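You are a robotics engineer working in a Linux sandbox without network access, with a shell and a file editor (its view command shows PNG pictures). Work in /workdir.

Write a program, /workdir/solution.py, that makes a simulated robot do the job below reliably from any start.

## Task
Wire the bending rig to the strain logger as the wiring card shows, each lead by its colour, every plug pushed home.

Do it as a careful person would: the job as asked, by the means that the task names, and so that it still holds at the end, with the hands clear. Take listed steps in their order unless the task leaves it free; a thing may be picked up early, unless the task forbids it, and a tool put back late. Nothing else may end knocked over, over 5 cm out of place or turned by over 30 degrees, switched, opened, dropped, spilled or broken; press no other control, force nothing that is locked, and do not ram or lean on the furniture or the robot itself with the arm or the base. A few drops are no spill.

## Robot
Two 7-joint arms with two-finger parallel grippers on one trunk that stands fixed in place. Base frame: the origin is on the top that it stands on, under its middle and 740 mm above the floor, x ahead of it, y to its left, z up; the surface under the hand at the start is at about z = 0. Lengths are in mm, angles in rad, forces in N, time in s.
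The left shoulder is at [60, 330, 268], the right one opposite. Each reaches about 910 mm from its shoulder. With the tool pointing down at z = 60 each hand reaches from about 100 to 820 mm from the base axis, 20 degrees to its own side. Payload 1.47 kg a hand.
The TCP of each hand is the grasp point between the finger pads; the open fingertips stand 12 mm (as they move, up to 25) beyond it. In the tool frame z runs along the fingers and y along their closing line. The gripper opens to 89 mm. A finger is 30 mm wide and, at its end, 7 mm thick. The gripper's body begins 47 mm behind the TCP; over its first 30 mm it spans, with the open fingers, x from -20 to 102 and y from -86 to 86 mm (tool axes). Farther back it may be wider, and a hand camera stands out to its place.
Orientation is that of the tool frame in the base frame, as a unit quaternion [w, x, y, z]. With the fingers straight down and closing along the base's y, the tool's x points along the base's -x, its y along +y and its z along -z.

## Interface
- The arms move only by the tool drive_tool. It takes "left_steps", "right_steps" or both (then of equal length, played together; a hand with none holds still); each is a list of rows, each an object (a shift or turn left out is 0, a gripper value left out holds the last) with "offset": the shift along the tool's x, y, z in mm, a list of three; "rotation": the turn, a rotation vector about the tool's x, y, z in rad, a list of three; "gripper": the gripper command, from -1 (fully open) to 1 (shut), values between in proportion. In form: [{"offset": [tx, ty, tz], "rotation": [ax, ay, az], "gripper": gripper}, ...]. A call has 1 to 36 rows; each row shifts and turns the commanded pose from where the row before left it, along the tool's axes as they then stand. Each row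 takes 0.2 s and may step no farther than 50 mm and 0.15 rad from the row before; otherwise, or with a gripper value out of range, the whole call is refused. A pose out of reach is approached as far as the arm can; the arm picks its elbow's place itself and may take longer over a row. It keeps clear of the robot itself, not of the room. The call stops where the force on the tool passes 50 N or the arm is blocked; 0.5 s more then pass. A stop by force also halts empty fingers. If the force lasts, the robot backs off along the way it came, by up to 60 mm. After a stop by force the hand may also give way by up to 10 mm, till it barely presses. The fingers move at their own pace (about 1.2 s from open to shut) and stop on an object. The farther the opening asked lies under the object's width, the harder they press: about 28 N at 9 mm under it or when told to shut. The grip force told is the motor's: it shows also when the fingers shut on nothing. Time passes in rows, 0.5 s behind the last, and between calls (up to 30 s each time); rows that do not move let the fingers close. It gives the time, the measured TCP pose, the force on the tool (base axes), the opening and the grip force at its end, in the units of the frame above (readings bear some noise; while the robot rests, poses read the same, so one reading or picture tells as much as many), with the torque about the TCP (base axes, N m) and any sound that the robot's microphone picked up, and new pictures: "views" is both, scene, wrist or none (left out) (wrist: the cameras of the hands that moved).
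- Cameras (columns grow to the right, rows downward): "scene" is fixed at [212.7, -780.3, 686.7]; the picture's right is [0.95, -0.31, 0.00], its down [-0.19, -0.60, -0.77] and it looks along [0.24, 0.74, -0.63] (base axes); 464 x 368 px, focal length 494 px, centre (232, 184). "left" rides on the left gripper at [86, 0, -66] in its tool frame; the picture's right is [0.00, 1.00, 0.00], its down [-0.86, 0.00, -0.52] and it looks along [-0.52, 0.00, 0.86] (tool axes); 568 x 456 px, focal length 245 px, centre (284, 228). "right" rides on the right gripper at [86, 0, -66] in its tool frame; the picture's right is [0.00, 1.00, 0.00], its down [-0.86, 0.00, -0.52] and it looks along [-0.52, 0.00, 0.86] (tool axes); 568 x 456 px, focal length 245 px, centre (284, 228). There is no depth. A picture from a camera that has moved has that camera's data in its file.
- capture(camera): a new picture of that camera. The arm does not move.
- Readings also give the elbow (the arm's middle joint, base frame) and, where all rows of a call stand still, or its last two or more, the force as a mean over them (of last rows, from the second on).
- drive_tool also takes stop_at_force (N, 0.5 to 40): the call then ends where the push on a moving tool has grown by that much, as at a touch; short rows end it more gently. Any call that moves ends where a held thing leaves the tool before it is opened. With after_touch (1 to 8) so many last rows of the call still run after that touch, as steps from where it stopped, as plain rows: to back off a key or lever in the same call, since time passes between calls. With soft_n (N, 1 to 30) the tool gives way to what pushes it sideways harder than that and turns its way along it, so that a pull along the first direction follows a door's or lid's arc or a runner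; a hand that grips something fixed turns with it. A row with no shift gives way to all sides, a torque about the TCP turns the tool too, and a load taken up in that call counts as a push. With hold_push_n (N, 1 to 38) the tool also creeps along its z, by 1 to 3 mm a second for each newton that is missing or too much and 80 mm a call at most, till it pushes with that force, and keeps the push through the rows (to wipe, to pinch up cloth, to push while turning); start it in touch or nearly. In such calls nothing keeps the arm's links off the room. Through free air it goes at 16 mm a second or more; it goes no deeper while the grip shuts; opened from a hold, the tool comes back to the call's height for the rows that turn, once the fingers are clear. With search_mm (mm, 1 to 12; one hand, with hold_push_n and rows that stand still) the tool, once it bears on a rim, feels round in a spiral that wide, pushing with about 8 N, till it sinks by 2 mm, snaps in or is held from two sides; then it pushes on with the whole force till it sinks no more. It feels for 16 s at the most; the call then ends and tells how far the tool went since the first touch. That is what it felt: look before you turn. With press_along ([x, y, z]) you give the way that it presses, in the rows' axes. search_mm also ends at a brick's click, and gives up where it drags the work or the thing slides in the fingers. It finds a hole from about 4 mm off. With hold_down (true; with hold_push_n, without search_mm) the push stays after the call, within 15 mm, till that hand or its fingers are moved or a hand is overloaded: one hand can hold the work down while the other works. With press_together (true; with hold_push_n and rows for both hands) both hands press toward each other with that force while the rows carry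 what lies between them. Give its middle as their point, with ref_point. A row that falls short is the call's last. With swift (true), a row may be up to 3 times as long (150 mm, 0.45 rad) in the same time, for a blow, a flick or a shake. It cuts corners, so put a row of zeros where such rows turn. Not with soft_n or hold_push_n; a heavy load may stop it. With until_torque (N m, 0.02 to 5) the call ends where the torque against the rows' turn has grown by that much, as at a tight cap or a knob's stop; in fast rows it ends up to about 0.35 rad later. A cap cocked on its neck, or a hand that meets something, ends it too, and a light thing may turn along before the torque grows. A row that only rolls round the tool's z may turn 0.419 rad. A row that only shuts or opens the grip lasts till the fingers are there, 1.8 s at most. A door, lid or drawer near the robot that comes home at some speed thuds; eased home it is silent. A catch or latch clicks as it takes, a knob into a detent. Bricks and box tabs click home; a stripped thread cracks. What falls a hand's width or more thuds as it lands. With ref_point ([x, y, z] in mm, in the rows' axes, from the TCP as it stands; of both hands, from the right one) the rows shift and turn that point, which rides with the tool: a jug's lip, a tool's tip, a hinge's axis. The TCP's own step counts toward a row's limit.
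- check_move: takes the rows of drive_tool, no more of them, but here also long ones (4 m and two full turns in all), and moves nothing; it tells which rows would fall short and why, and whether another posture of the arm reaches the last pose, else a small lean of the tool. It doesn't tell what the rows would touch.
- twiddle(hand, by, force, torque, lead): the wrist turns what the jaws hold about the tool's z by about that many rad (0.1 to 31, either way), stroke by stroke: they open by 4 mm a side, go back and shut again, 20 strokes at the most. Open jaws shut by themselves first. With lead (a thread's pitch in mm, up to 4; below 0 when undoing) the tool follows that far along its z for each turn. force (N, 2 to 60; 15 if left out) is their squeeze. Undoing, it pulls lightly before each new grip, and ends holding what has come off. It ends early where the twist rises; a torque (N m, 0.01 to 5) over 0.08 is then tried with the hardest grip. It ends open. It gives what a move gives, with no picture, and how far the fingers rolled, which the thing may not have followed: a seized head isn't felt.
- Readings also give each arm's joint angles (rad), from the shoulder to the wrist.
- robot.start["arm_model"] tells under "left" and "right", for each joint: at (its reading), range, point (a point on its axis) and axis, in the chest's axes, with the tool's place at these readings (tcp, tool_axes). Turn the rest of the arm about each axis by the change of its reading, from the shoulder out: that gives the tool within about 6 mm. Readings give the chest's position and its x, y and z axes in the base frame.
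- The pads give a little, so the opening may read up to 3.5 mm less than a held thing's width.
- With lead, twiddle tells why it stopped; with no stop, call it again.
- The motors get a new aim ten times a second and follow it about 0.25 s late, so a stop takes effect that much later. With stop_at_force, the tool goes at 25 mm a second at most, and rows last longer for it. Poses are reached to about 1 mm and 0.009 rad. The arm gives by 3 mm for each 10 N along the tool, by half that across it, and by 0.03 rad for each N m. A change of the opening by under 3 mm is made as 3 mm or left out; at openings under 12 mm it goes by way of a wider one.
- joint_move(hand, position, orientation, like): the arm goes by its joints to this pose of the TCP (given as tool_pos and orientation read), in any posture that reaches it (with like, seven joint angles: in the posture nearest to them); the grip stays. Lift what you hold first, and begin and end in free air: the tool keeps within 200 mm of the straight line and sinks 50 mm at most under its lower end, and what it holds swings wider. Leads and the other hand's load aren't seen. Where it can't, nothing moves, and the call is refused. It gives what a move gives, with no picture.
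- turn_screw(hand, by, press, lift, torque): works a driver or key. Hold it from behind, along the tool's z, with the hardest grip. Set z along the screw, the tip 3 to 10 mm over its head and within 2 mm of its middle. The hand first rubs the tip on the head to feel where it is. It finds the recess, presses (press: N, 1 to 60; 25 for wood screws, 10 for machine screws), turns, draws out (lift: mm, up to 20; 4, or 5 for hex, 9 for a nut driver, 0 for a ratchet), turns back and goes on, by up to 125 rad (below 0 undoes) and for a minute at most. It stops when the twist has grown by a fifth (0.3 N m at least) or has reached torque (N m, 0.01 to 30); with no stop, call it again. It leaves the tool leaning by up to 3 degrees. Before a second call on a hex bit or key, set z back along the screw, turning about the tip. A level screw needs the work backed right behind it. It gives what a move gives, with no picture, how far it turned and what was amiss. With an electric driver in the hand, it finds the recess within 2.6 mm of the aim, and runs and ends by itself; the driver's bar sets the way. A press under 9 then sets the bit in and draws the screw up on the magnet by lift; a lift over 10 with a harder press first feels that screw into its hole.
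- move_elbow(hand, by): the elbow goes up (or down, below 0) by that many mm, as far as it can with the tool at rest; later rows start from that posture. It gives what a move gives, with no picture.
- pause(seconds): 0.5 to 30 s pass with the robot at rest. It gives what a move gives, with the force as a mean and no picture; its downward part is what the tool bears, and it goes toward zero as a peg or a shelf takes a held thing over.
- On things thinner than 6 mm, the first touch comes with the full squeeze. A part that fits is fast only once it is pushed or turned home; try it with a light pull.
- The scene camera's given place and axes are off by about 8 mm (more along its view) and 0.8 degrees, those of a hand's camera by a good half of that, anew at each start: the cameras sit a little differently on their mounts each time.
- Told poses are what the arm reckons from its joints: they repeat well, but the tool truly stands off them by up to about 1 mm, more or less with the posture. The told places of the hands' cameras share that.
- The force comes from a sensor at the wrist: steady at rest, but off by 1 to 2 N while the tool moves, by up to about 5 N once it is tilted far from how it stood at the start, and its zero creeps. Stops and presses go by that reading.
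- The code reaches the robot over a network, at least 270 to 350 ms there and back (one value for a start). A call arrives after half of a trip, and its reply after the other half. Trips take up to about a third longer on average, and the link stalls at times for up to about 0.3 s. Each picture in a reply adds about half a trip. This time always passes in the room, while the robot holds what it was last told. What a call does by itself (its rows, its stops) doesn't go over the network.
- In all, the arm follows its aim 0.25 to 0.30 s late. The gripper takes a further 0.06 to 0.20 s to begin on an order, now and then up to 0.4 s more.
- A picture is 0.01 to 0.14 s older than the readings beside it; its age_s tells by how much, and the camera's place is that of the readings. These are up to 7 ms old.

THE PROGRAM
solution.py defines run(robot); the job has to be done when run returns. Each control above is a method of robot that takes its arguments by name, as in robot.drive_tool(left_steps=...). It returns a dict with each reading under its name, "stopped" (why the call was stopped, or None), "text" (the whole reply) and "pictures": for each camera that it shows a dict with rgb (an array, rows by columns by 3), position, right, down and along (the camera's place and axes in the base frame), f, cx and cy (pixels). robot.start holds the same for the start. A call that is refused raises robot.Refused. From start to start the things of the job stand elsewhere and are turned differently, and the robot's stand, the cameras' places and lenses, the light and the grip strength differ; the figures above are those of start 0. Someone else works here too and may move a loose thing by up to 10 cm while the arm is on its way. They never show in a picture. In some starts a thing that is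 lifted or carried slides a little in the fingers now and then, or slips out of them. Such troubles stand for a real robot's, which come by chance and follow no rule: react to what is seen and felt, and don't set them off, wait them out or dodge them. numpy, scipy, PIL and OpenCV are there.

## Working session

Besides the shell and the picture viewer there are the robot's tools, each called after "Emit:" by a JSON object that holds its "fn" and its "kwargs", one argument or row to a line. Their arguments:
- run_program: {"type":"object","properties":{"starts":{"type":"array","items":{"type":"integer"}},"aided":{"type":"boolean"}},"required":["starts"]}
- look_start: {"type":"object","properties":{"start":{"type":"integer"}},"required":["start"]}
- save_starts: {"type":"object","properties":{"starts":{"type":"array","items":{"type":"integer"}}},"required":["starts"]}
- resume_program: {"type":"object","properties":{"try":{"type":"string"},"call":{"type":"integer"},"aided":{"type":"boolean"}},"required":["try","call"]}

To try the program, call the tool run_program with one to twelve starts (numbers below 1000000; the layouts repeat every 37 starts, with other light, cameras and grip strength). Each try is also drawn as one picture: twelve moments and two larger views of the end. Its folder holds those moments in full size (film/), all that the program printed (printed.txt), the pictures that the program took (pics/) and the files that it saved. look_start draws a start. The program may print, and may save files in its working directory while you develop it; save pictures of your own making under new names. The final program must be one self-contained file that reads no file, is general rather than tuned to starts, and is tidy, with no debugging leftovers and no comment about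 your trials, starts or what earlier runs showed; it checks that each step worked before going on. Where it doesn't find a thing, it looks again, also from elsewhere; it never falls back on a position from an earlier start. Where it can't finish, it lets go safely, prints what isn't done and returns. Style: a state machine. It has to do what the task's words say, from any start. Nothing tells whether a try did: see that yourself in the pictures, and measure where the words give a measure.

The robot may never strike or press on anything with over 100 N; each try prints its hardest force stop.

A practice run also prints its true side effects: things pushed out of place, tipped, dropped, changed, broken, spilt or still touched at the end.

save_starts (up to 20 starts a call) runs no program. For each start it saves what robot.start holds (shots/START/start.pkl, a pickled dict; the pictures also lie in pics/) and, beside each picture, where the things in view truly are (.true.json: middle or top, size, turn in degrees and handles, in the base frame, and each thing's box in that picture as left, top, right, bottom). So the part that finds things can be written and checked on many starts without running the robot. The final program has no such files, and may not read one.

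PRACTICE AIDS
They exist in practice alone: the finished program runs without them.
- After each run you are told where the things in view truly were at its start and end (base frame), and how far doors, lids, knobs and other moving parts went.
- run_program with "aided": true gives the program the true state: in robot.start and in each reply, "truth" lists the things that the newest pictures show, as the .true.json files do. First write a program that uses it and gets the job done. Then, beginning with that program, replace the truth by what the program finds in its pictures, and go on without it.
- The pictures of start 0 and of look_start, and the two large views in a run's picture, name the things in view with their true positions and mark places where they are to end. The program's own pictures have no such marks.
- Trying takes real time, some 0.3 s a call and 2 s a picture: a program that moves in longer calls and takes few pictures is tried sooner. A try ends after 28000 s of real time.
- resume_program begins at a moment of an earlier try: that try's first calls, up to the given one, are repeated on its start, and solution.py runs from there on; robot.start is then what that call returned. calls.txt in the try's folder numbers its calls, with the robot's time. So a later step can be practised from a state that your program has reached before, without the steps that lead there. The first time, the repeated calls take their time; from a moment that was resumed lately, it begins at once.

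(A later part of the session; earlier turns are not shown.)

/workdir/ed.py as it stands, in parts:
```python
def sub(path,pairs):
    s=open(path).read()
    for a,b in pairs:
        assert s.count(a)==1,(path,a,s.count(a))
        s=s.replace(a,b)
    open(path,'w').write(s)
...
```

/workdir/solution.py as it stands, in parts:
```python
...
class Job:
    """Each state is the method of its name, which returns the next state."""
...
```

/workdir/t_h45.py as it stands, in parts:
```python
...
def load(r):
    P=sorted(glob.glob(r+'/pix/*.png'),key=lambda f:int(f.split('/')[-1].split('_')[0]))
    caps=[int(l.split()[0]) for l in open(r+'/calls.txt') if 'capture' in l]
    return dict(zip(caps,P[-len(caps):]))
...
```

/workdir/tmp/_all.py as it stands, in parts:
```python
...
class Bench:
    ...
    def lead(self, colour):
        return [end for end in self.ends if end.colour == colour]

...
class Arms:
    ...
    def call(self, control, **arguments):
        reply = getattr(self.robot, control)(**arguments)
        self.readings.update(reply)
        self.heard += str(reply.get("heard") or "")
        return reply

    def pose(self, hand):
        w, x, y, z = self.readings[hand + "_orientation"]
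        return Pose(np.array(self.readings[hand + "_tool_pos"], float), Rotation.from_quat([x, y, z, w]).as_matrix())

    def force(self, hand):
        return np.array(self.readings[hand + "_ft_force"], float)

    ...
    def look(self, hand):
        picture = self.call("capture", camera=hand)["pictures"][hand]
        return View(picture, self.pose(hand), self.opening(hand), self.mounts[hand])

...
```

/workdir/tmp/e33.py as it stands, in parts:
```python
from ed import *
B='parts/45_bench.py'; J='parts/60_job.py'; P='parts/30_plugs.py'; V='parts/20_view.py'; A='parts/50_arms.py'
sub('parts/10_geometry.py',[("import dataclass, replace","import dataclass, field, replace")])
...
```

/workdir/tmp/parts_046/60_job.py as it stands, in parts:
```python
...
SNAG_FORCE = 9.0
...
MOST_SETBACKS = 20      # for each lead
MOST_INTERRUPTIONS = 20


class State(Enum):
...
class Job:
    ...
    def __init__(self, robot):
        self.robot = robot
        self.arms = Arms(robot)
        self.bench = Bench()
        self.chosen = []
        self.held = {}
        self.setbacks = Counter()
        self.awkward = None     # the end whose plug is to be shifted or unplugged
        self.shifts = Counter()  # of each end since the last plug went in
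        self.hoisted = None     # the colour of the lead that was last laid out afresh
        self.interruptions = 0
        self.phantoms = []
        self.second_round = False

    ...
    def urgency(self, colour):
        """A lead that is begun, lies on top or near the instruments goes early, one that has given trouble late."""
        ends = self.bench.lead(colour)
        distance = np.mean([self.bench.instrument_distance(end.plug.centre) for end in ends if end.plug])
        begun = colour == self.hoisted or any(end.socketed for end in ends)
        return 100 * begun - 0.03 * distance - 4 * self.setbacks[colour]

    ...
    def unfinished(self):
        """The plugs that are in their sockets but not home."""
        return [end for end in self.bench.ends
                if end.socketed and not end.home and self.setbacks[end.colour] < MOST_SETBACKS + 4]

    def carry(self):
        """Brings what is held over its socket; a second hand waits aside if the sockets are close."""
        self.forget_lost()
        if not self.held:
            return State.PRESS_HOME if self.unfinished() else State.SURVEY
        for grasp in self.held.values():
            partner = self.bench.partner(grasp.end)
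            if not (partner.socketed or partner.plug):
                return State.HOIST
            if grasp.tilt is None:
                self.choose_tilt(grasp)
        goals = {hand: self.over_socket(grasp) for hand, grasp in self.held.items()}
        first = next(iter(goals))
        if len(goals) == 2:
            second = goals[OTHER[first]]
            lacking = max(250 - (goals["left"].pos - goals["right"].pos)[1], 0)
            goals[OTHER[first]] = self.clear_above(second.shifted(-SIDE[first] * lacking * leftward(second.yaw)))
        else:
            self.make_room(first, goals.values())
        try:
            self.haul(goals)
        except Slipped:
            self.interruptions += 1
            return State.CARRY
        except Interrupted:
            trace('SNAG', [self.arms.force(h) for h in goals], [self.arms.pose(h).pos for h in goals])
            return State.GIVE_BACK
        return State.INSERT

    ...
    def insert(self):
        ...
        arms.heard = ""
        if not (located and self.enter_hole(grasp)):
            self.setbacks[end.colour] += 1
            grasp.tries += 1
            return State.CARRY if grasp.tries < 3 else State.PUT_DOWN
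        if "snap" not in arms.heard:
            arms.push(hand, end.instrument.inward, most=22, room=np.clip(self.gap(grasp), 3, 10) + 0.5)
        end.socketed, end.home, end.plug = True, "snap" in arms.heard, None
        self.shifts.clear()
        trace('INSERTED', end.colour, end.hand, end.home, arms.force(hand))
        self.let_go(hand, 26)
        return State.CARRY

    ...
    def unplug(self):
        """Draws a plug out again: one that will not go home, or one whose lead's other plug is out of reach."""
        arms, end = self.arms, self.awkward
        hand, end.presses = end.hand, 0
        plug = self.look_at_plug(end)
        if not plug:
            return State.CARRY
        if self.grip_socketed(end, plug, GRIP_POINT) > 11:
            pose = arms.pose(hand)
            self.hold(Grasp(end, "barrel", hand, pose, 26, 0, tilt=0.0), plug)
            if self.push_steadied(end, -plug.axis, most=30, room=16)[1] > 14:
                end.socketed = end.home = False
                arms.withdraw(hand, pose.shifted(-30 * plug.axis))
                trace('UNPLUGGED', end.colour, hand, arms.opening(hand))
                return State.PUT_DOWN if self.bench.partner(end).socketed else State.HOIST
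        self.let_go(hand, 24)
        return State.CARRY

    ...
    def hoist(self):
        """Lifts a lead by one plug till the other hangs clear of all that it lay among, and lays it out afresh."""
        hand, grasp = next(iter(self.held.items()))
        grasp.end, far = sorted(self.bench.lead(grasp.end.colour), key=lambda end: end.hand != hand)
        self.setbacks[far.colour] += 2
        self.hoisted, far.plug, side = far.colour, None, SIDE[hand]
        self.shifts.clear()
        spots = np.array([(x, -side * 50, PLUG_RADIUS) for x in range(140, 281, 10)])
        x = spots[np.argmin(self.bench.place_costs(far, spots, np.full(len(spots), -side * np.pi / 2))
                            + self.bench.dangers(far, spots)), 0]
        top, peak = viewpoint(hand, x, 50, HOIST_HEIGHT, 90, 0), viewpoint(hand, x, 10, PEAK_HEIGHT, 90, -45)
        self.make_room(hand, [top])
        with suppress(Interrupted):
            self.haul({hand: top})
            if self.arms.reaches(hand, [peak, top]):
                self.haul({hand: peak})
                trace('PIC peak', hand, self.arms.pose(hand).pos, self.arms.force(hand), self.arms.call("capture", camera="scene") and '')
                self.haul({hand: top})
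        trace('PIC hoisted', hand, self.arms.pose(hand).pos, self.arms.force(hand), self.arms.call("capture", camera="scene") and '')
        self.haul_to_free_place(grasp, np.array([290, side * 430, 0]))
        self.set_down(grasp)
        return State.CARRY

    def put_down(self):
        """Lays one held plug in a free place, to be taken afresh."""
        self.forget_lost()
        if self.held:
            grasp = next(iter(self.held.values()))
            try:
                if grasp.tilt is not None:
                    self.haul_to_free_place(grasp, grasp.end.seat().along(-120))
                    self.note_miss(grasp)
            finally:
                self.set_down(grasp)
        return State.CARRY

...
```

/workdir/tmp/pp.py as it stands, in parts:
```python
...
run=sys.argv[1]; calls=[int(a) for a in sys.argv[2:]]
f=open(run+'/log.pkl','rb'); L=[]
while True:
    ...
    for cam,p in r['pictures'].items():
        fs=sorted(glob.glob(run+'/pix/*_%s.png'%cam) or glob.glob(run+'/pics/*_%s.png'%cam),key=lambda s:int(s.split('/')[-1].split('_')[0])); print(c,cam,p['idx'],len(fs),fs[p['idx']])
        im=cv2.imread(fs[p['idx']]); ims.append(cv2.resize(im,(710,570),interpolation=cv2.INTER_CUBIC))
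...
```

View /workdir/tmp/pp.png

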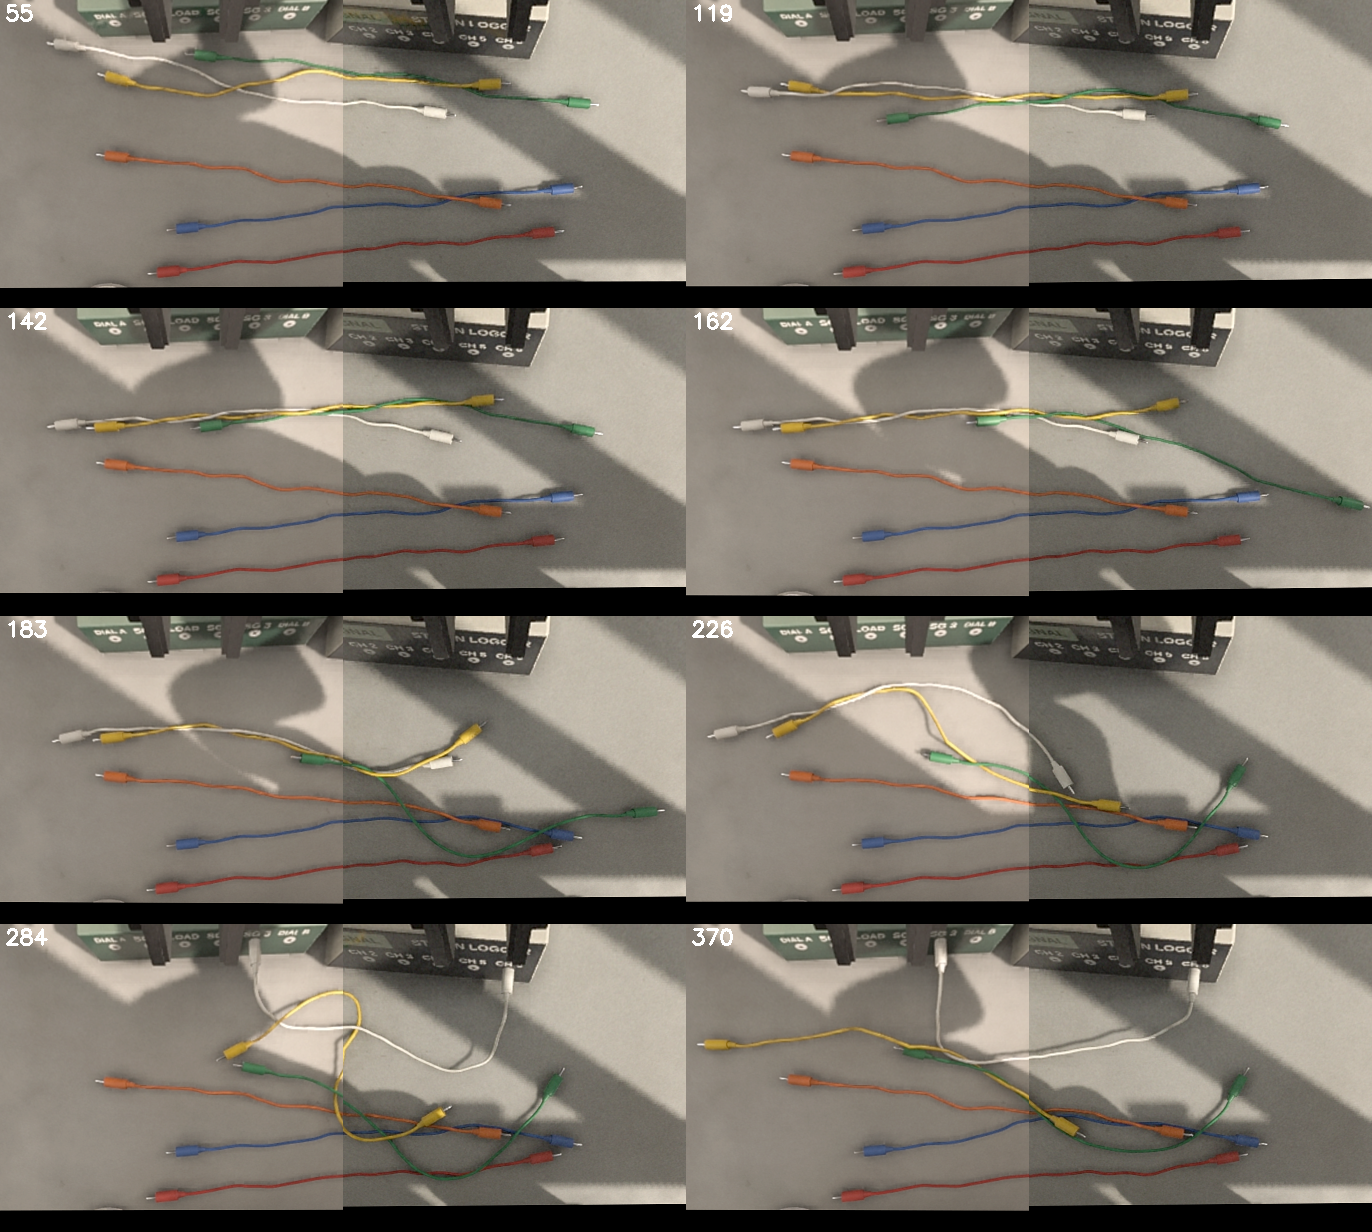

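```bash
cd /workdir && for f in runs/0[34]*_start*/out.txt; do if grep -q "PIC hoisted" $f; then echo "== $f $(tail -n 1 $f | cut -c1-40)"; grep -E "STATE HOIST|PIC hoisted|PIC peak|INTERRUPTED" $f | awk '/STATE HOIST/{on=1;s=""} on&&/INTERRUPTED/{s=s" INT"} on&&/PIC peak/{s=s" peak"} on&&/PIC hoisted/{print "   "s, $0; on=0}' | cut -c1-110; fi; done; cat parts/dev_rec.py; cat build.sh
```

```text
== runs/032_start38/out.txt [1202 2623] END real 4759 cpu 206
    [235 458] PIC hoisted right [220.7 -46.6 568.4] [ 0.4  0.  -0.8] 
    [435 910] PIC hoisted left [277.5  49.5 568.4] [ 0.  -0.2 -0.1] 
    [672 1463] PIC hoisted left [170.2  49.2 569.6] [ 0.1 -0.3 -0.1] 
    [743 1659] PIC hoisted left [170.2  48.8 569.6] [ 0.  -0.5 -0.1] 
        trace('PIC hoisted', hand, self.arms.pose(hand).pos, self.arms.force(hand), self.arms.call("capture", 
== runs/032_start40/out.txt [1191 2521] END real 4192 cpu 174
    [291 566] PIC hoisted right [149.5 -49.3 570.6] [ 0.  -0.2 -0.2] 
    [356 742] PIC hoisted left [250.3  49.5 570.2] [-0.1  0.6  0. ] 
    [428 936] PIC hoisted left [231.5  47.7 569.2] [-0.1  0.4  1. ] 
    [530 1185] PIC hoisted left [161.4  50.7 570.5] [-0.2  0.9  0.9] 
    [1046 2231] PIC hoisted left [143.3  51.4 571.3] [-1.6  1.4  1.1] 
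== runs/032_start45/out.txt [1206 2600] END real 4512 cpu 255
    [277 560] PIC hoisted right [173.3 -49.8 570.9] [ 0.2 -0.1 -0.3] 
    [353 759] PIC hoisted left [240.7  48.5 569.7] [-0.6  0.4 -0.3] 
    [714 1522] PIC hoisted left [160.5  48.4 569.3] [-1.4  0.4 -0.4] 
    [978 2079] PIC hoisted right [169.7 -50.9 570.5] [-0.1  0.4 -0.3] 
    [1149 2452] PIC hoisted right [168.6 -51.4 570.2] [-0.2 -0.1 -0.5] 
== runs/032_start49/out.txt [1229 2601] END real 5155 cpu 171
    [114 226] PIC hoisted left [170.2  50.8 569.8] [ 0.4 -0.1 -0.4] 
    [296 644] PIC hoisted right [279.  -52.3 571. ] [ 0.3  0.3 -0.3] 
    [383 869] PIC hoisted right [280.5 -49.4 569.9] [ 0.4  0.2 -0.2] 
    [591 1326] PIC hoisted right [247.9 -52.2 570.9] [ 1.7 -0.4 -1.2] 
== runs/032_start50/out.txt [1263 2600] END real 3645 cpu 218
    [847 1716] PIC hoisted left [269.8  50.8 570.8] [0.7 0.2 0.5] 
== runs/032_start52/out.txt [903 1848] END real 2988 cpu 102
    [175 326] PIC hoisted right [251.4 -50.6 569.8] [-0.1  0.  -0.7] 
    [242 498] PIC hoisted left [168.8  49.9 569.2] [ 0.6  0.1 -0.6] 
    [365 787] PIC hoisted left [240.6  52.4 570.6] [ 0.3  0.9 -0.1] 
    [414 932] PIC hoisted left [239.6  48.7 569.7] [-0.1  0.9  0.6] 
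== runs/033_start45/out.txt [940 1855] END real 2839 cpu 173
    [742 1411] PIC hoisted right [170.4 -49.6 569.9] [-0.4  0.5 -0.4] 
    [864 1683] PIC hoisted right [171.  -49.5 570.2] [-0.3  0.1 -0.1] 
== runs/035_start3707/out.txt [1033 2253] END real 4909 cpu 105
    [201 454] PIC hoisted right [170.8 -49.2 569.3] [ 0.3 -0.1 -0.1] 
    [642 1397] PIC hoisted right [169.7 -51.  569.5] [0.4 0.2 0. ] 
    [959 2076] PIC hoisted right [169.3 -50.6 569.3] [ 0.4 -0.4 -0.4] 
== runs/035_start3708/out.txt [754 1580] END real 3235 cpu 90
    [179 372] PIC hoisted right [169.4 -49.8 569.5] [-0.3 -0.1 -0.4] 
    [656 1361] PIC hoisted left [170.1  49.9 570.1] [ 1.   0.8 -0.9] 
== runs/035_start3710/out.txt [787 1606] END real 3478 cpu 93
    [376 724] PIC hoisted left [181.3  52.9 571.1] [ 0.5 -0.1 -0.8] 
    [688 1379] PIC hoisted right [171.8 -49.5 569.2] [ 0.3 -0.3 -0.7] 
== runs/035_start3714/out.txt [851 1769] END real 3810 cpu 82
    [131 263] PIC hoisted left [198.2  51.4 568.8] [ 0.3 -0.2 -0.6] 
    [419 866] PIC hoisted right [200.5 -50.  570.3] [-0.1  0.6 -0.5] 
    [749 1542] PIC hoisted right [169.9 -51.9 570.2] [-0.2  0.5 -0.4] 
== runs/035_start3717/out.txt [672 1373] END real 3056 cpu 60
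    [131 266] PIC hoisted right [168.9 -50.  569.9] [ 0.1 -0.6 -0.3] 
    [583 1179] PIC hoisted left [168.   50.4 570.1] [ 0.7 -0.9 -0.8] 
== runs/035_start3720/out.txt [797 1764] END real 3427 cpu 92
    [131 279] PIC hoisted left [211.8  49.9 570.3] [ 0.3  0.  -0.4] 
    [416 923] PIC hoisted right [210.3 -50.3 569.7] [ 0.1  0.1 -1. ] 
    [723 1591] PIC hoisted left [171.9  50.9 569.4] [ 0.1  0.  -0.5] 
== runs/042_start45/out.txt [1118 2298] END real 4740 cpu 273
    [996 2029] PIC hoisted left [197.9  50.4 570.5] [-1.4  0.6 -0.5] 
== runs/042_start7524/out.txt [1152 2460] END real 4947 cpu 271
    [746 1572] PIC hoisted right [136.7 -52.1 569.8] [ 0.6 -0.5 -1.8] 
    [1008 2146] PIC hoisted left [270.1  50.6 570.1] [-0.8 -0.7 -1.5] 
== runs/042_start8017/out.txt [557 1137] END real 2118 cpu 83
    [113 236] PIC hoisted left [278.2  49.3 569.8] [ 0.4  0.  -0.4] 
== runs/042_start8054/out.txt [1317 2909] END real 6119 cpu 241
    [917 1922] PIC hoisted left [170.   48.  568.9] [-0.2  0.4 -2. ] 
    [1072 2306] PIC hoisted left [169.2  49.8 569.7] [-0.2  0.1 -1.4] 
    [1172 2584] PIC hoisted left [169.6  49.7 569.6] [-0.5  0.1 -2.4] 
== runs/044_start8054/out.txt [610 1234] END real 2492 cpu 86
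    peak [123 258] PIC hoisted left [280.4  49.1 569.8] [ 0.   0.2 -0.4] 
== runs/044_start8994/out.txt [846 1862] END real 3513 cpu 122
    peak [171 375] PIC hoisted right [279.8 -49.3 569.8] [ 0.5  0.3 -0.2] 
    peak [505 1086] PIC hoisted left [139.3  50.8 570.2] [-0.5  0.2  0.7] 
    peak [727 1587] PIC hoisted right [160.7 -50.4 570.2] [-0.4 -0.2  0.4] 
== runs/044_start8998/out.txt [1144 2424] END real 4606 cpu 173
    peak [410 814] PIC hoisted left [169.6  49.5 570.1] [-0.4  0.6  0.5] 
    peak [602 1220] PIC hoisted right [171.2 -48.3 569. ] [0.6 0.  0.3] 
    peak [763 1577] PIC hoisted left [170.5  49.5 569.6] [-1.   0.7  0.4] 
    peak [873 1824] PIC hoisted right [150.5 -50.3 569.4] [-0.4 -0.3  0.6] 
    peak [959 2031] PIC hoisted right [170.2 -48.9 570. ] [ 0.2 -0.6  0.8] 
== runs/044_start9001/out.txt [807 1641] END real 3153 cpu 120
    peak [130 254] PIC hoisted right [180.  -50.3 570.3] [ 0.  -0.3 -0.3] 
    peak [488 965] PIC hoisted left [179.6  50.3 570.2] [-0.8  0.5 -0.1] 
    peak [736 1472] PIC hoisted right [170.4 -49.4 569.9] [-0.8 -0.2 -0.4] 
== runs/044_start9004/out.txt [1208 2737] END real 5329 cpu 272
    peak [170 368] PIC hoisted right [220.1 -49.5 570.4] [0.2 0.1 0.1] 
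    peak [304 716] PIC hoisted left [249.1  49.5 570.2] [ 0.   0.  -0.3] 
    peak [655 1482] PIC hoisted left [250.1  49.5 570.2] [0.2 0.  0.1] 
    peak [908 2050] PIC hoisted right [140.  -50.6 570.7] [ 0.2 -0.1 -0.8] 
    peak [1066 2409] PIC hoisted left [259.6  50.9 570.2] [ 0.4  0.1 -0.1] 
== runs/044_start9013/out.txt [860 1868] END real 3486 cpu 159
    peak [99 199] PIC hoisted right [169.5 -49.9 570.2] [-0.3  0.3  0. ] 
    peak [551 1168] PIC hoisted left [170.8  48.9 569.9] [ 0.3 -1.  -0.5] 
    peak [737 1598] PIC hoisted right [170.  -50.5 570.2] [-0.6  1.3  0.2] 
== runs/044_start9014/out.txt [844 1748] END real 3543 cpu 116
    peak [76 143] PIC hoisted right [170.3 -50.3 569.3] [-0.2  0.2 -0.4] 
    peak [540 1093] PIC hoisted left [149.6  49.5 570. ] [-0.6 -0.7  1.2] 
    peak [746 1539] PIC hoisted right [141.3 -50.3 570.3] [-0.4  0.7  0.4] 
== runs/044_start9016/out.txt [781 1722] END real 3555 cpu 110
    peak [169 362] PIC hoisted right [220.3 -50.8 570.1] [ 0.1 -0.1  0.7] 
    peak [472 1009] PIC hoisted left [140.3  50.  569.6] [-0.7  0.8 -0.6] 
    peak [665 1455] PIC hoisted right [170.3 -51.1 570.2] [-0.1 -0.2 -0.4] 
== runs/046_start550768/out.txt [1035 2172] END real 5042 cpu 252
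    INT [424 851] PIC hoisted right [196.4 -73.9 500.7] [ 1.6  2.2 -5.8] 
    peak [942 1962] PIC hoisted right [140.7 -49.8 569.4] [-0.7 -0.2 -0.6] 
== runs/046_start574161/out.txt [939 2079] END real 4769 cpu 176
    peak [299 635] PIC hoisted right [219.1 -49.6 569.1] [ 0.3 -0.3  0. ] 
    peak [626 1418] PIC hoisted left [190.9  50.1 569.3] [-0.2 -0.9 -0.6] 
== runs/046_start622085/out.txt [622 1272] END real 3036 cpu 121
    peak [543 1088] PIC hoisted right [170.  -49.5 570.2] [-0.1 -0.6  0.2] 
== runs/046_start911551/out.txt [1438 3200] END real 7787 cpu 285
    INT [537 1158] PIC hoisted left [221.   46.8 583.6] [ 3.4  0.1 -9.5] 
    INT [563 1262] PIC hoisted left [221.4  43.2 591.5] [ 2.9 -0.1 -7.8] 
    INT [611 1401] PIC hoisted left [203.2  45.5 588. ] [ 3.1 -0.2 -7.7] 
    INT [1139 2528] PIC hoisted left [172.4  43.7 592. ] [ 2.9  0.1 -7.7] 


import pickle as _pickle, sys as _sys, time as _time, traceback as _tb
class _Rec:
    def __init__(s, robot):
        s.r=robot; s.Refused=robot.Refused; s.n={}; s.f=open('log.pkl','wb'); s.k=0
        s.start=robot.start; s.dump('start',{},robot.start); s.truth=robot.start.get('truth')
    def dump(s,name,kw,r):
        r=dict(r); pics={}
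        for c,p in (r.get('pictures') or {}).items():
            pics[c]={k:v for k,v in p.items() if k!='rgb'}; pics[c]['idx']=s.n.get(c,0); s.n[c]=s.n.get(c,0)+1
        r['pictures']=pics; _pickle.dump((name,kw,r),s.f); s.f.flush()
    def __getattr__(s,name):
        def f(**kw):
            s.k+=1
            if s.__dict__.get('t',0)>3400: raise SystemError('dev time cap')
            try: r=getattr(s.r,name)(**kw)
            except s.Refused as e:
                s.dump(name,kw,{'refused':str(e)}); trace('REFUSED',name,str(e)[:200]); raise
            s.dump(name,kw,r); s.truth=r.get('truth',s.truth); s.t=r.get('time',s.__dict__.get('t',0))
            if r.get('heard'): trace('heard',r['heard'])
            st=r.get('stopped')
            if st and 'as much as was asked' not in st and 'sank and bears' not in st: trace('STOP',st[:130])
            return r
        return f
_REC=[None]; _OUT=[None]
def trace(*a):
    np.set_printoptions(precision=1,suppress=True,linewidth=200)
    r=_REC[0]
    print('[%d %.0f]'%(r.k,r.__dict__.get('t',0)),*[round(float(v),2) if isinstance(v,(float,np.floating)) else v for v in a],file=_OUT[0],flush=True)
def dev_save(job):
    _pickle.dump((job.arms.mounts,{h:i.place for h,i in job.bench.instruments.items()}),open('cal.pkl','wb'))
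def dev_hold(colour,pose):
    T=[t for t in _REC[0].truth or [] if t['name']==colour+' plug']
    if not T: return ''
    t=min(T,key=lambda t:np.linalg.norm(pose.pos-t['centre']))
    return 'TRUE %s %s'%(pose.to_tool(t['centre'])+[1.5,0,0],t['tilt'])
_run=run
def run(robot):
    _OUT[0]=open('out.txt','w'); _REC[0]=_Rec(robot); t=_time.time()
    try: _run(_REC[0])
    except Exception: trace('CRASH',_tb.format_exc()); print('CRASH',_tb.format_exc()[-300:])
    trace('END real %.0f cpu %.0f'%(_time.time()-t,_time.process_time()))
#!/bin/sh
# dev build: with traces and recorder
cd /workdir; cat parts/[0-9]*.py parts/dev_rec.py > solution.py; python3 -m pyflakes solution.py 2>/dev/null; python3 -c "import solution"
```

```bash
cd /workdir && cat parts/50_arms.py; for s in 550768 574161; do echo == $s; grep -E "INSERTED|UNPLUG|hoisted|LOST|SNAG|STOP|INTERR|CAUGHT|HOOK|shift by" runs/046_start$s/out.txt | cut -c1-130; done
```

```text
# ---------------------------------------------------------------- the arms

class Interrupted(Exception):
    """A move did not run as planned."""


class Slipped(Interrupted):
    """Something left the fingers: what was held, or only a cord that was caught with it."""


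def grip_command(opening):
    return float(np.clip(1 - 2 * opening / FULL_OPENING, -1, 1))


class Arms:
    """The robot's controls in terms of poses, with its latest readings."""

    MOST_ROWS = 36

    def __init__(self, robot):
        self.robot = robot
        self.readings = dict(robot.start)
        self.mounts = {hand: np.zeros(6) for hand in HANDS}
        self.heard = ""

    def call(self, control, **arguments):
        reply = getattr(self.robot, control)(**arguments)
        self.readings.update(reply)
        self.heard += str(reply.get("heard") or "")
        return reply

    def pose(self, hand):
        w, x, y, z = self.readings[hand + "_orientation"]
        return Pose(np.array(self.readings[hand + "_tool_pos"], float), Rotation.from_quat([x, y, z, w]).as_matrix())

    def force(self, hand):
        return np.array(self.readings[hand + "_ft_force"], float)

    def opening(self, hand):
        return self.readings[hand + "_finger_gap"]

    def rows(self, ways, stride, swing=0.14):
        """Rows that take each hand through its poses, all hands reaching theirs together."""
        last = {hand: self.pose(hand) for hand in ways}
        rows = {hand: [] for hand in ways}
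        for goals in zip(*ways.values()):
            count = max(len(last[hand].steps_to(goal, stride, swing)) for hand, goal in zip(ways, goals))
            for hand, goal in zip(ways, goals):
                for pose in last[hand].steps_to(goal, stride, swing, count):
                    rotation = Rotation.from_matrix(last[hand].axes.T @ pose.axes).as_rotvec()
                    rows[hand].append({"offset": last[hand].to_tool(pose.pos).tolist(), "rotation": rotation.tolist()})
                    last[hand] = pose
        return rows

    def drive(self, rows, **options):
        """Plays the rows of one hand or both; returns why they were stopped, or None."""
        for first in range(0, max(map(len, rows.values())), self.MOST_ROWS):
            steps = {hand + "_steps": each[first:first + self.MOST_ROWS] for hand, each in rows.items()}
            stopped = self.call("drive_tool", **steps, **options)["stopped"]
            if stopped:
                return stopped
        return None

    def move(self, ways, stride=35.0, openings=None, **options):
        """A move through free air."""
        rows = self.rows(ways, stride)
        for hand, opening in (openings or {}).items():
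            rows[hand][0]["gripper"] = grip_command(opening)
        stopped = self.drive(rows, **options)
        if stopped and "left the tool" in stopped:
            self.call("pause", seconds=0.5)
            raise Slipped(stopped)
        if stopped or any(np.linalg.norm(self.pose(hand).pos - way[-1].pos) > 8 for hand, way in ways.items()):
            trace('INTERRUPTED', stopped or [l for l in self.readings["text"].split('\n') if 'out of reach' in l])
            raise Interrupted(stopped or "the arm fell short")

    def feel(self, hand, goal, gently, force=4.0):
        """Moves toward goal till something is touched, the last stretch gently; True if it was."""
        start = self.pose(hand)
        gap = goal.pos - start.pos
        stretch = unit(gap) * min(gently, np.linalg.norm(gap))
        rows = self.rows({hand: [goal.shifted(-stretch)]}, 5.0)[hand]
        count = int(np.linalg.norm(stretch) / 1.5) + 1
        return bool(self.drive({hand: rows + [{"offset": (stretch @ goal.axes / count).tolist()}] * count},
                               stop_at_force=force))

    def hold_down(self, hand, force):
        """Presses on what the hand stands on, till the hand is next moved."""
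        down = -UP @ self.pose(hand).axes
        self.drive({hand: [{}] * 8}, hold_push_n=force, hold_down=True, press_along=down.tolist())

    def push(self, hand, way, most, room):
        """Pushes harder step by step, till a snap is heard, the force is at its most or the room is used up.

        The arm sags as it pushes, so each step also rises, and gives way to what is felt from the side.
        Returns the last force and how far the hand went.
        """
        start, force, slope = self.pose(hand).pos, np.zeros(3), way + 0.32 * way[0] * UP
        for _ in range(14):
            step = 2.5 * slope + np.clip(0.2 * (force - (force @ way) * way), -1, 1)
            stopped = self.drive({hand: [{"offset": (step @ self.pose(hand).axes / 2).tolist()}] * 2 + [{}]})
            force, went = self.force(hand), (self.pose(hand).pos - start) @ way
            trace('  step', went, force @ np.column_stack([way, np.cross(UP, way), UP]))
            if stopped or "snap" in self.heard or -force @ way > most or went > room:
                break
        ease = 0.45 * min(force @ way, 0) * slope
        self.drive({hand: [{"offset": (ease @ self.pose(hand).axes / 3).tolist()}] * 3})
        return -force @ way, went

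    def withdraw(self, hand, goal):
        """Moves off whatever the hand was pressing on."""
        self.drive(self.rows({hand: [goal]}, 15.0))

    def reaches(self, hand, way):
        rows = self.rows({hand: way}, 500.0, 1.5)[hand]
        return "would fall short" not in self.robot.check_move(**{hand + "_steps": rows})["text"]

    def grip(self, hand, opening):
        self.drive({hand: [{"gripper": grip_command(opening)}, {}]})
        return self.opening(hand)

    def look(self, hand):
        picture = self.call("capture", camera=hand)["pictures"][hand]
        return View(picture, self.pose(hand), self.opening(hand), self.mounts[hand])

    def raise_elbow(self, hand):
        if self.readings[hand + "_elbow"][2] < 490:
            trace('elbow', hand, self.readings[hand + "_elbow"])
            self.call("move_elbow", hand=hand, by=555 - self.readings[hand + "_elbow"][2])

    def at_stop(self, hand):
        """Whether one of the joints that turn about their link is at the end of its range."""
        return np.abs(self.readings[hand + "_joint angles"][::2]).max() > 2.95

    def twisted(self, hand):
        """Whether the shoulder or the wrist is turned the way round in which it soon meets a stop."""
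        angles = self.readings[hand + "_joint angles"]
        return angles[2] > 1.3 or angles[6] > 0

    def unwind(self, hand, goal):
        """Goes from one high pose to another, into the posture that leaves shoulder and wrist room to turn."""
        x, y, z, w = Rotation.from_matrix(goal.axes).as_quat().tolist()
        self.call("joint_move", hand=hand, position=goal.pos.tolist(), orientation=[w, x, y, z],
                  like=[0.9, -0.6, -0.3, 2.4, -0.2, 1.2, -2.2])
== 550768
[99 153] INSERTED blue left True [-4.1 -1.2 -5. ]
[117 183] INSERTED blue right True [-3. -1. -5.]
[135 218] shift by [-32.  -55.4   0. ] from [ 356.  -288.    35.2] lift 14.0
[157 270] shift by [-32.   55.4   0. ] from [329.8 190.8  35.5] lift 14.0
[179 320] shift by [-21.9   9.8   0. ] from [276.2 114.6  35.5] lift 14.0
[223 411] INSERTED yellow right True [-0.6 -1.6 -6.2]
[232 427] LOST left yellow 2.7
[363 696] shift by [  52.5 -161.7    0. ] from [240.8 -62.5  26. ] lift 55.0
[365 705] CAUGHT [ 261.5 -113.3   79.2] [ 1.6  3.7 -0.5]
[402 785] STATE UNPLUG
[421 826] UNPLUGGED yellow right 13.7
[423 851] INTERRUPTED stopped in row 16 (right hand): the force on the tool changed by as much as was asked; the commanded pose no
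[424 851] PIC hoisted right [196.4 -73.9 500.7] [ 1.6  2.2 -5.8] 
[456 935] shift by [-42.8  47.6   0. ] from [286.2  24.1  25.9] lift 55.0
[502 1033] INSERTED yellow left False [ 0.9 -0.3 -4.4]
[515 1055] INSERTED yellow right True [-3.1 -0.3 -5.7]
[548 1119] shift by [49.5 55.   0. ] from [ 209.9 -398.8   35.6] lift 14.0
[600 1230] INSERTED green left True [-2.2  1.2 -6.1]
[618 1259] INSERTED green right False [-2.5  5.1 -4. ]
[664 1350] shift by [42.  72.7  0. ] from [252.7 309.2  35.6] lift 14.0
[713 1457] INSERTED red right True [-3.7  0.1 -3.5]
[733 1490] INSERTED red left True [-3.9  1.2 -3. ]
[758 1538] shift by [ 75.  129.9   0. ] from [219.9 222.5  35.6] lift 14.0
[789 1606] shift by [  77.3 -237.8    0. ] from [ 279.6 -254.6   36. ] lift 14.0
[819 1678] shift by [-127.1  141.2    0. ] from [300.9  -7.8  35.5] lift 55.0
[820 1686] CAUGHT [238.9  62.8  92.5] [ 3.4  0.7 -0.8]
[873 1797] INSERTED orange right True [-3.9 -2.5 -3.7]
[888 1823] INSERTED orange left True [-1.9 -2.3 -5.5]
[912 1868] STOP stopped in row 2 (left hand): the held thing left the tool; the commanded pose is now the measured one
[942 1962] PIC hoisted right [140.7 -49.8 569.4] [-0.7 -0.2 -0.6] 
[990 2086] INSERTED white left True [-3.3 -1.6 -3.6]
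[1006 2112] INSERTED white right False [-3.2 -2.6 -7.3]
== 574161
[72 111] shift by [-40.2  17.9   0. ] from [403.9  73.2  35.9] lift 14.0
[94 163] shift by [-21.9  -9.8   0. ] from [ 376.2 -433.2   35. ] lift 14.0
[118 216] shift by [-135.   233.8    0. ] from [379.5 221.2  36. ] lift 14.0
[141 277] shift by [ 16.1 -17.8   0. ] from [362.5  50.3  27.4] lift 14.0
[164 330] shift by [-40.2 -17.9   0. ] from [385.1 -63.6  33.7] lift 14.0
[187 383] shift by [-105.2  -76.4    0. ] from [357.4 -81.9  35.5] lift 14.0
[223 468] STOP stopped in row 13 (left hand): the held thing left the tool; the commanded pose is now the measured one
[230 478] INSERTED yellow left False [-4.8 -3.8 -4.4]
[243 501] INSERTED yellow right True [-2.6 -0.8 -4.8]
[299 635] PIC hoisted right [219.1 -49.6 569.1] [ 0.3 -0.3  0. ] 
[326 721] STOP stopped in row 2 (right hand): the held thing left the tool; the commanded pose is now the measured one
[328 724] LOST right green 26.5
[347 759] shift by [22.8 25.3  0. ] from [233.2 -34.9  38.2] lift 14.0
[374 822] shift by [33.3 -7.1  0. ] from [ 282.4 -452.7   34.5] lift 14.0
[423 931] INSERTED green right False [-2.8  0.5 -1.2]
[436 954] INSERTED green left True [-3.8 -1.7 -4. ]
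[457 995] STOP stopped in row 3 (right hand): the force on the tool passed its limit at 50 N (the readings are from after the stop
[477 1034] shift by [-26.   79.9   0. ] from [212.3 -26.9  26.2] lift 14.0
[500 1085] shift by [ 12.  -20.8   0. ] from [206.8  16.5  35. ] lift 14.0
[522 1135] shift by [-10.5  32.3   0. ] from [207.7  97.2  35.8] lift 14.0
[556 1217] INSERTED white left True [-3.5 -1.5 -2.8]
[574 1252] shift by [ -3.6 -33.8   0. ] from [224.7  35.4  35.3] lift 14.0
[601 1323] INTERRUPTED ['left hand out of reach, approached as far as the arm can: row 12 (row 12: the arm is stretched; short by 
[601 1323] SNAG [array([-0.6, -1. , -0.3])] [array([ 357.3, -329.8,  108.5])]
[606 1352] STATE UNPLUG
[620 1378] UNPLUGGED white left 13.5
[626 1418] PIC hoisted left [190.9  50.1 569.3] [-0.2 -0.9 -0.6] 
[677 1559] INSERTED white right True [-3.1  0.5 -5.8]
[690 1583] INSERTED white left True [-3.  -1.9 -4.9]
[734 1664] INSERTED blue left False [-8.  -1.9 -1.9]
[747 1689] INSERTED blue right True [-1.3  0.2 -6.8]
[782 1755] shift by [ 19.9 189.    0. ] from [291.4 261.6  35.8] lift 14.0
[831 1866] INSERTED red right False [-0.3  4.7 -9. ]
[848 1897] INSERTED red left True [-2.7 -2.1 -4.7]
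[908 2022] INSERTED orange right True [-2.6  0.2 -4.9]
[927 2054] INSERTED orange left True [-4.  -4.2 -5.7]
```

```bash
cd /workdir && cat ed.py | head -20; grep -E "^\[(53[0-9]|54[0-9]) " runs/046_start911551/out.txt | cut -c1-100; wc -l runs/046_start911551/calls.txt; awk '$0 ~ /1(19|20)[0-9]\.[0-9]/' runs/046_start911551/calls.txt | cut -c1-150 | head -20; head -5 runs/046_start911551/calls.txt | cut -c1-200
```

```text
def sub(path,pairs):
    s=open(path).read()
    for a,b in pairs:
        assert s.count(a)==1,(path,a,s.count(a))
        s=s.replace(a,b)
    open(path,'w').write(s)
def between(path,a,b,new):
    s=open(path).read(); i=s.index(a); j=s.index(b,i+1) if b else len(s)
    open(path,'w').write(s[:i]+new+s[j:])
[530 1127]   step 15.5 [-0.2  0.2 -0.4]
[531 1129]   step 17.39 [-0.1  0.2 -0.4]
[533 1131] UNPLUGGED yellow left 13.7
[533 1131] STATE HOIST
[536 1158] INTERRUPTED stopped in row 3 (left hand): the force on the tool changed by as much as was
[537 1158] PIC hoisted left [221.   46.8 583.6] [ 3.4  0.1 -9.5] 
[542 1200] STATE CARRY
[542 1200] STATE SURVEY
[544 1204] PIC survey
[545 1204] PIC survey
[547 1210] PIC survey
[548 1210] PIC survey
[548 1210] seen red [(141, 247, 96, 85), (194, -277, -79, 83)]
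[548 1210] seen orange [(304, 318, 83, 85), (249, -206, -98, 86)]
[548 1210] seen yellow [(270, 441, 59, 74), (356, -13, -34, 71)]
[548 1210] seen blue [(204, 216, 95, 81), (219, -303, -101, 82)]
[548 1210] STATE CHOOSE
[548 1210] lead yellow yobr
[549 1210] choose yellow right None 102.16
1438 runs/046_start911551/calls.txt
540 1191.2 s drive_tool
541 1192.7 s drive_tool
542 1200.1 s drive_tool
543 1204.2 s drive_tool
544 1204.6 s capture
545 1205.6 s capture
1 2.8 s drive_tool
2 5.2 s drive_tool
3 5.5 s capture
4 9.2 s drive_tool
5 9.5 s capture
```

```bash
cd /workdir && cat > tmp/replay.py <<'E'
# replays a logged try offline up to the first state change at or after call K and pickles the job's state
import sys,pickle,glob,cv2,types,numpy as np,base64,zlib
run,K,out=sys.argv[1],int(sys.argv[2]),sys.argv[3]
src=open(run+'/solution.py').read(); src=src[:src.index('import pickle as _pickle')]
m=types.ModuleType('sol'); sys.modules['sol']=m
L=[];f=open(run+'/log.pkl','rb')
while True:
    try: L.append(pickle.load(f))
    except EOFError: break
files={c:sorted(glob.glob(run+'/pix/*_%s.png'%c),key=lambda s:int(s.split('/')[-1].split('_')[0])) for c in ('left','right','scene')}
class Stop(BaseException): pass
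class Fake:
    class Refused(Exception): pass
    def __init__(s): s.k=0; s.start=L[0][2]
    def __getattr__(s,name):
        def f(**kw):
            s.k+=1; n,_,r=L[s.k]; assert n==name,(s.k,n,name)
            if 'refused' in r: raise s.Refused(r['refused'])
            r=dict(r); r['pictures']={c:dict(p,rgb=np.ascontiguousarray(cv2.imread(files[c][p['idx']])[...,::-1])) for c,p in r['pictures'].items()}
            return r
        return f
R=Fake()
def trace(*a):
    if a[0]=='STATE' and R.k>=K: raise Stop(a[1])
m.__dict__.update(trace=trace,dev_save=lambda j:None,dev_hold=lambda *a:'')
exec(compile(src,'sol','exec'),m.__dict__)
job=m.Job(R)
try: job.run()
except Stop as e: state=e.args[0]
job.bench.views=[]
d={k:v for k,v in job.__dict__.items() if k not in('robot','arms')}
blob=base64.b64encode(zlib.compress(pickle.dumps((d,job.arms.mounts,state)))).decode()
open(out,'w').write('_BLOB=%r\n'%blob); print(R.k,state,len(blob),job.setbacks)
E
time python3 tmp/replay.py runs/046_start911551 559 tmp/x_blob559.py
```

```text
559 CARRY 643252 Counter({'yellow': 9, 'green': 1, 'white': 0})
real	1m56.305s
user	1m56.510s
sys	0m1.685s
```

```bash
cd /workdir && python3 - <<'E'
from ed import *
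sub('parts/60_job.py',[
("MOST_INTERRUPTIONS = 20\n","MOST_INTERRUPTIONS = 20\nMOST_KNOTS = 8\n"),
("""        self.interruptions = 0
""","""        self.knots = []         # the lead's colour for each time that one was held fast as it was hoisted
        self.plugged = []       # and for each time that a plug went in
        self.to_unplug = []
        self.interruptions = 0
"""),
('''        """A lead that is begun, lies on top or near the instruments goes early, one that has given trouble late."""''',
 '''        """A lead that is begun, knotted, on top or near the instruments goes early, a troublesome one late."""'''),
("return 100 * begun - 0.03","return 100 * (begun + self.knots.count(colour)) - 0.03"),
("""        if not self.held:
            return State.PRESS_HOME if self.unfinished() else State.SURVEY
""","""        if not self.held and self.to_unplug:
            self.awkward = self.to_unplug.pop()
            return State.UNPLUG
        if not self.held:
            return State.PRESS_HOME if self.unfinished() else State.SURVEY
"""),
("""        self.shifts.clear()
        trace('INSERTED'""","""        self.plugged.append(end.colour)
        self.shifts.clear()
        trace('INSERTED'"""),
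('''"""Draws a plug out again: one that will not go home, or one whose lead's other plug is out of reach."""''',
 '''"""Draws a plug out again: one that will not go home, or one whose lead has to be laid out afresh."""'''),
("""        trace('PIC hoisted', hand, self.arms.pose(hand).pos, self.arms.force(hand), self.arms.call("capture", camera="scene") and '')
""","""        trace('PIC hoisted', hand, self.arms.pose(hand).pos, self.arms.force(hand), self.arms.call("capture", camera="scene") and '')
        if self.arms.force(hand)[2] < -SNAG_FORCE / 2:
            self.note_knot(far.colour)
"""),
("""    def put_down(self):
""",'''    def note_knot(self, colour):
        """From the second time on that a lead is held fast, the latest finished lead is taken out to free it."""
        self.knots.append(colour)
        finished = [other for other in self.plugged if other in self.bench.finished()]
        if finished and 1 < len(self.knots) <= MOST_KNOTS:
            self.to_unplug = self.bench.lead(finished[-1])
            self.setbacks[colour] = self.setbacks[finished[-1]] = 3
        trace('KNOT', self.knots, [(e.colour, e.hand) for e in self.to_unplug])

    def put_down(self):
'''),
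])
E
cat > tmp/x_resume.py <<'E'

import base64 as _b64, zlib as _zl, io as _io, pickle as _pk
class _U(_pk.Unpickler):
    def find_class(s,m,n): return globals()[n] if m=='sol' else super().find_class(m,n)
def _resume(self):
    d,mounts,state=_U(_io.BytesIO(_zl.decompress(_b64.b64decode(_BLOB)))).load()
    self.__dict__.update(d); self.arms.mounts=mounts
    self.__dict__.update(_EXTRA)
    self.bench.views=[self.arms.look('right')]
    return State[state]
Job.find_instruments=_resume
E
echo "_EXTRA=dict(knots=['yellow'],plugged=['white','white','green','green','yellow'])" > tmp/x_extra.py
```

```text
(no output)
```

```bash
cd /workdir && cat >> tmp/x_resume.py <<'E'
_survey=Job.survey
def _short(self):
    if {'yellow','green','white'}<=set(self.bench.finished()): return State.FINISH
    return _survey(self)
Job.survey=_short
E
cat parts/[0-9]*.py tmp/x_blob559.py tmp/x_extra.py tmp/x_resume.py parts/dev_rec.py > solution.py; python3 -c "import solution"
```

```text
(no output)
```

Emit:
{"fn": "resume_program", "kwargs": {
  "try": "046_start911551",
  "call": 559
}}

```text
start 911551: the program ran to its end; ended at 1841 s after 251 calls; force stops 0; side effects: none; picture: runs/047_start911551/film.png
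truly, at the start (base frame, mm): green lead middle [412.0, -68.0, 3.0]; green plug middle [441.0, 195.0, 7.0], turned -6.0 degrees; green plug middle [376.0, -330.0, 7.0], turned 175.0 degrees; red lead middle [169.0, -17.0, 3.0]; red plug middle [142.0, 247.0, 7.0], turned 6.0 degrees; red plug middle [196.0, -281.0, 7.0], turned 5.0 degrees; yellow lead middle [404.0, 57.0, 5.0]; yellow plug middle [410.0, 318.0, 7.0], turned -15.0 degrees; yellow plug middle [403.0, -207.0, 7.0], turned -177.0 degrees; blue lead middle [231.0, -43.0, 3.0]; blue plug middle [202.0, 221.0, 7.0], turned 6.0 degrees; blue plug middle [257.0, -307.0, 7.0], turned -174.0 degrees; white lead middle [403.0, 129.0, 3.0]; white plug middle [456.0, 388.0, 7.0], turned 173.0 degrees; white plug middle [363.0, -131.0, 7.0], turned -9.0 degrees; orange lead middle [270.0, 55.0, 3.0]
truly, at the end (base frame, mm): green lead middle [366.0, 128.0, 17.0]; green plug middle [456.0, 307.0, 40.0], turned 93.0 degrees; green plug middle [441.0, -51.0, 40.0], turned -95.0 degrees; red lead middle [165.0, -15.0, 3.0]; red plug middle [141.0, 248.0, 7.0], turned 6.0 degrees; red plug middle [195.0, -278.0, 7.0], turned -169.0 degrees; yellow lead middle [358.0, 51.0, 16.0]; yellow plug middle [461.0, 219.0, 40.0], turned -88.0 degrees; yellow plug middle [435.0, -139.0, 40.0], turned -96.0 degrees; blue lead middle [233.0, -39.0, 3.0]; blue plug middle [203.0, 223.0, 7.0], turned 9.0 degrees; blue plug middle [219.0, -302.0, 7.0], turned 170.0 degrees; white lead middle [362.0, -28.0, 19.0]; white plug middle [464.0, 131.0, 40.0], turned -91.0 degrees; white plug middle [428.0, -227.0, 40.0], turned -91.0 degrees; orange lead middle [273.0, 56.0, 3.0]
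Not done: the red lead is not home in the rig's socket 2 from the left.
Not done: the red lead is not home in the logger's socket 1 from the left.
Not done: the orange lead is not home in the rig's socket 6 from the left.
Not done: the orange lead is not home in the logger's socket 5 from the left.
Not done: the blue lead is not home in the rig's socket 4 from the left.
Not done: the blue lead is not home in the logger's socket 3 from the left.
```

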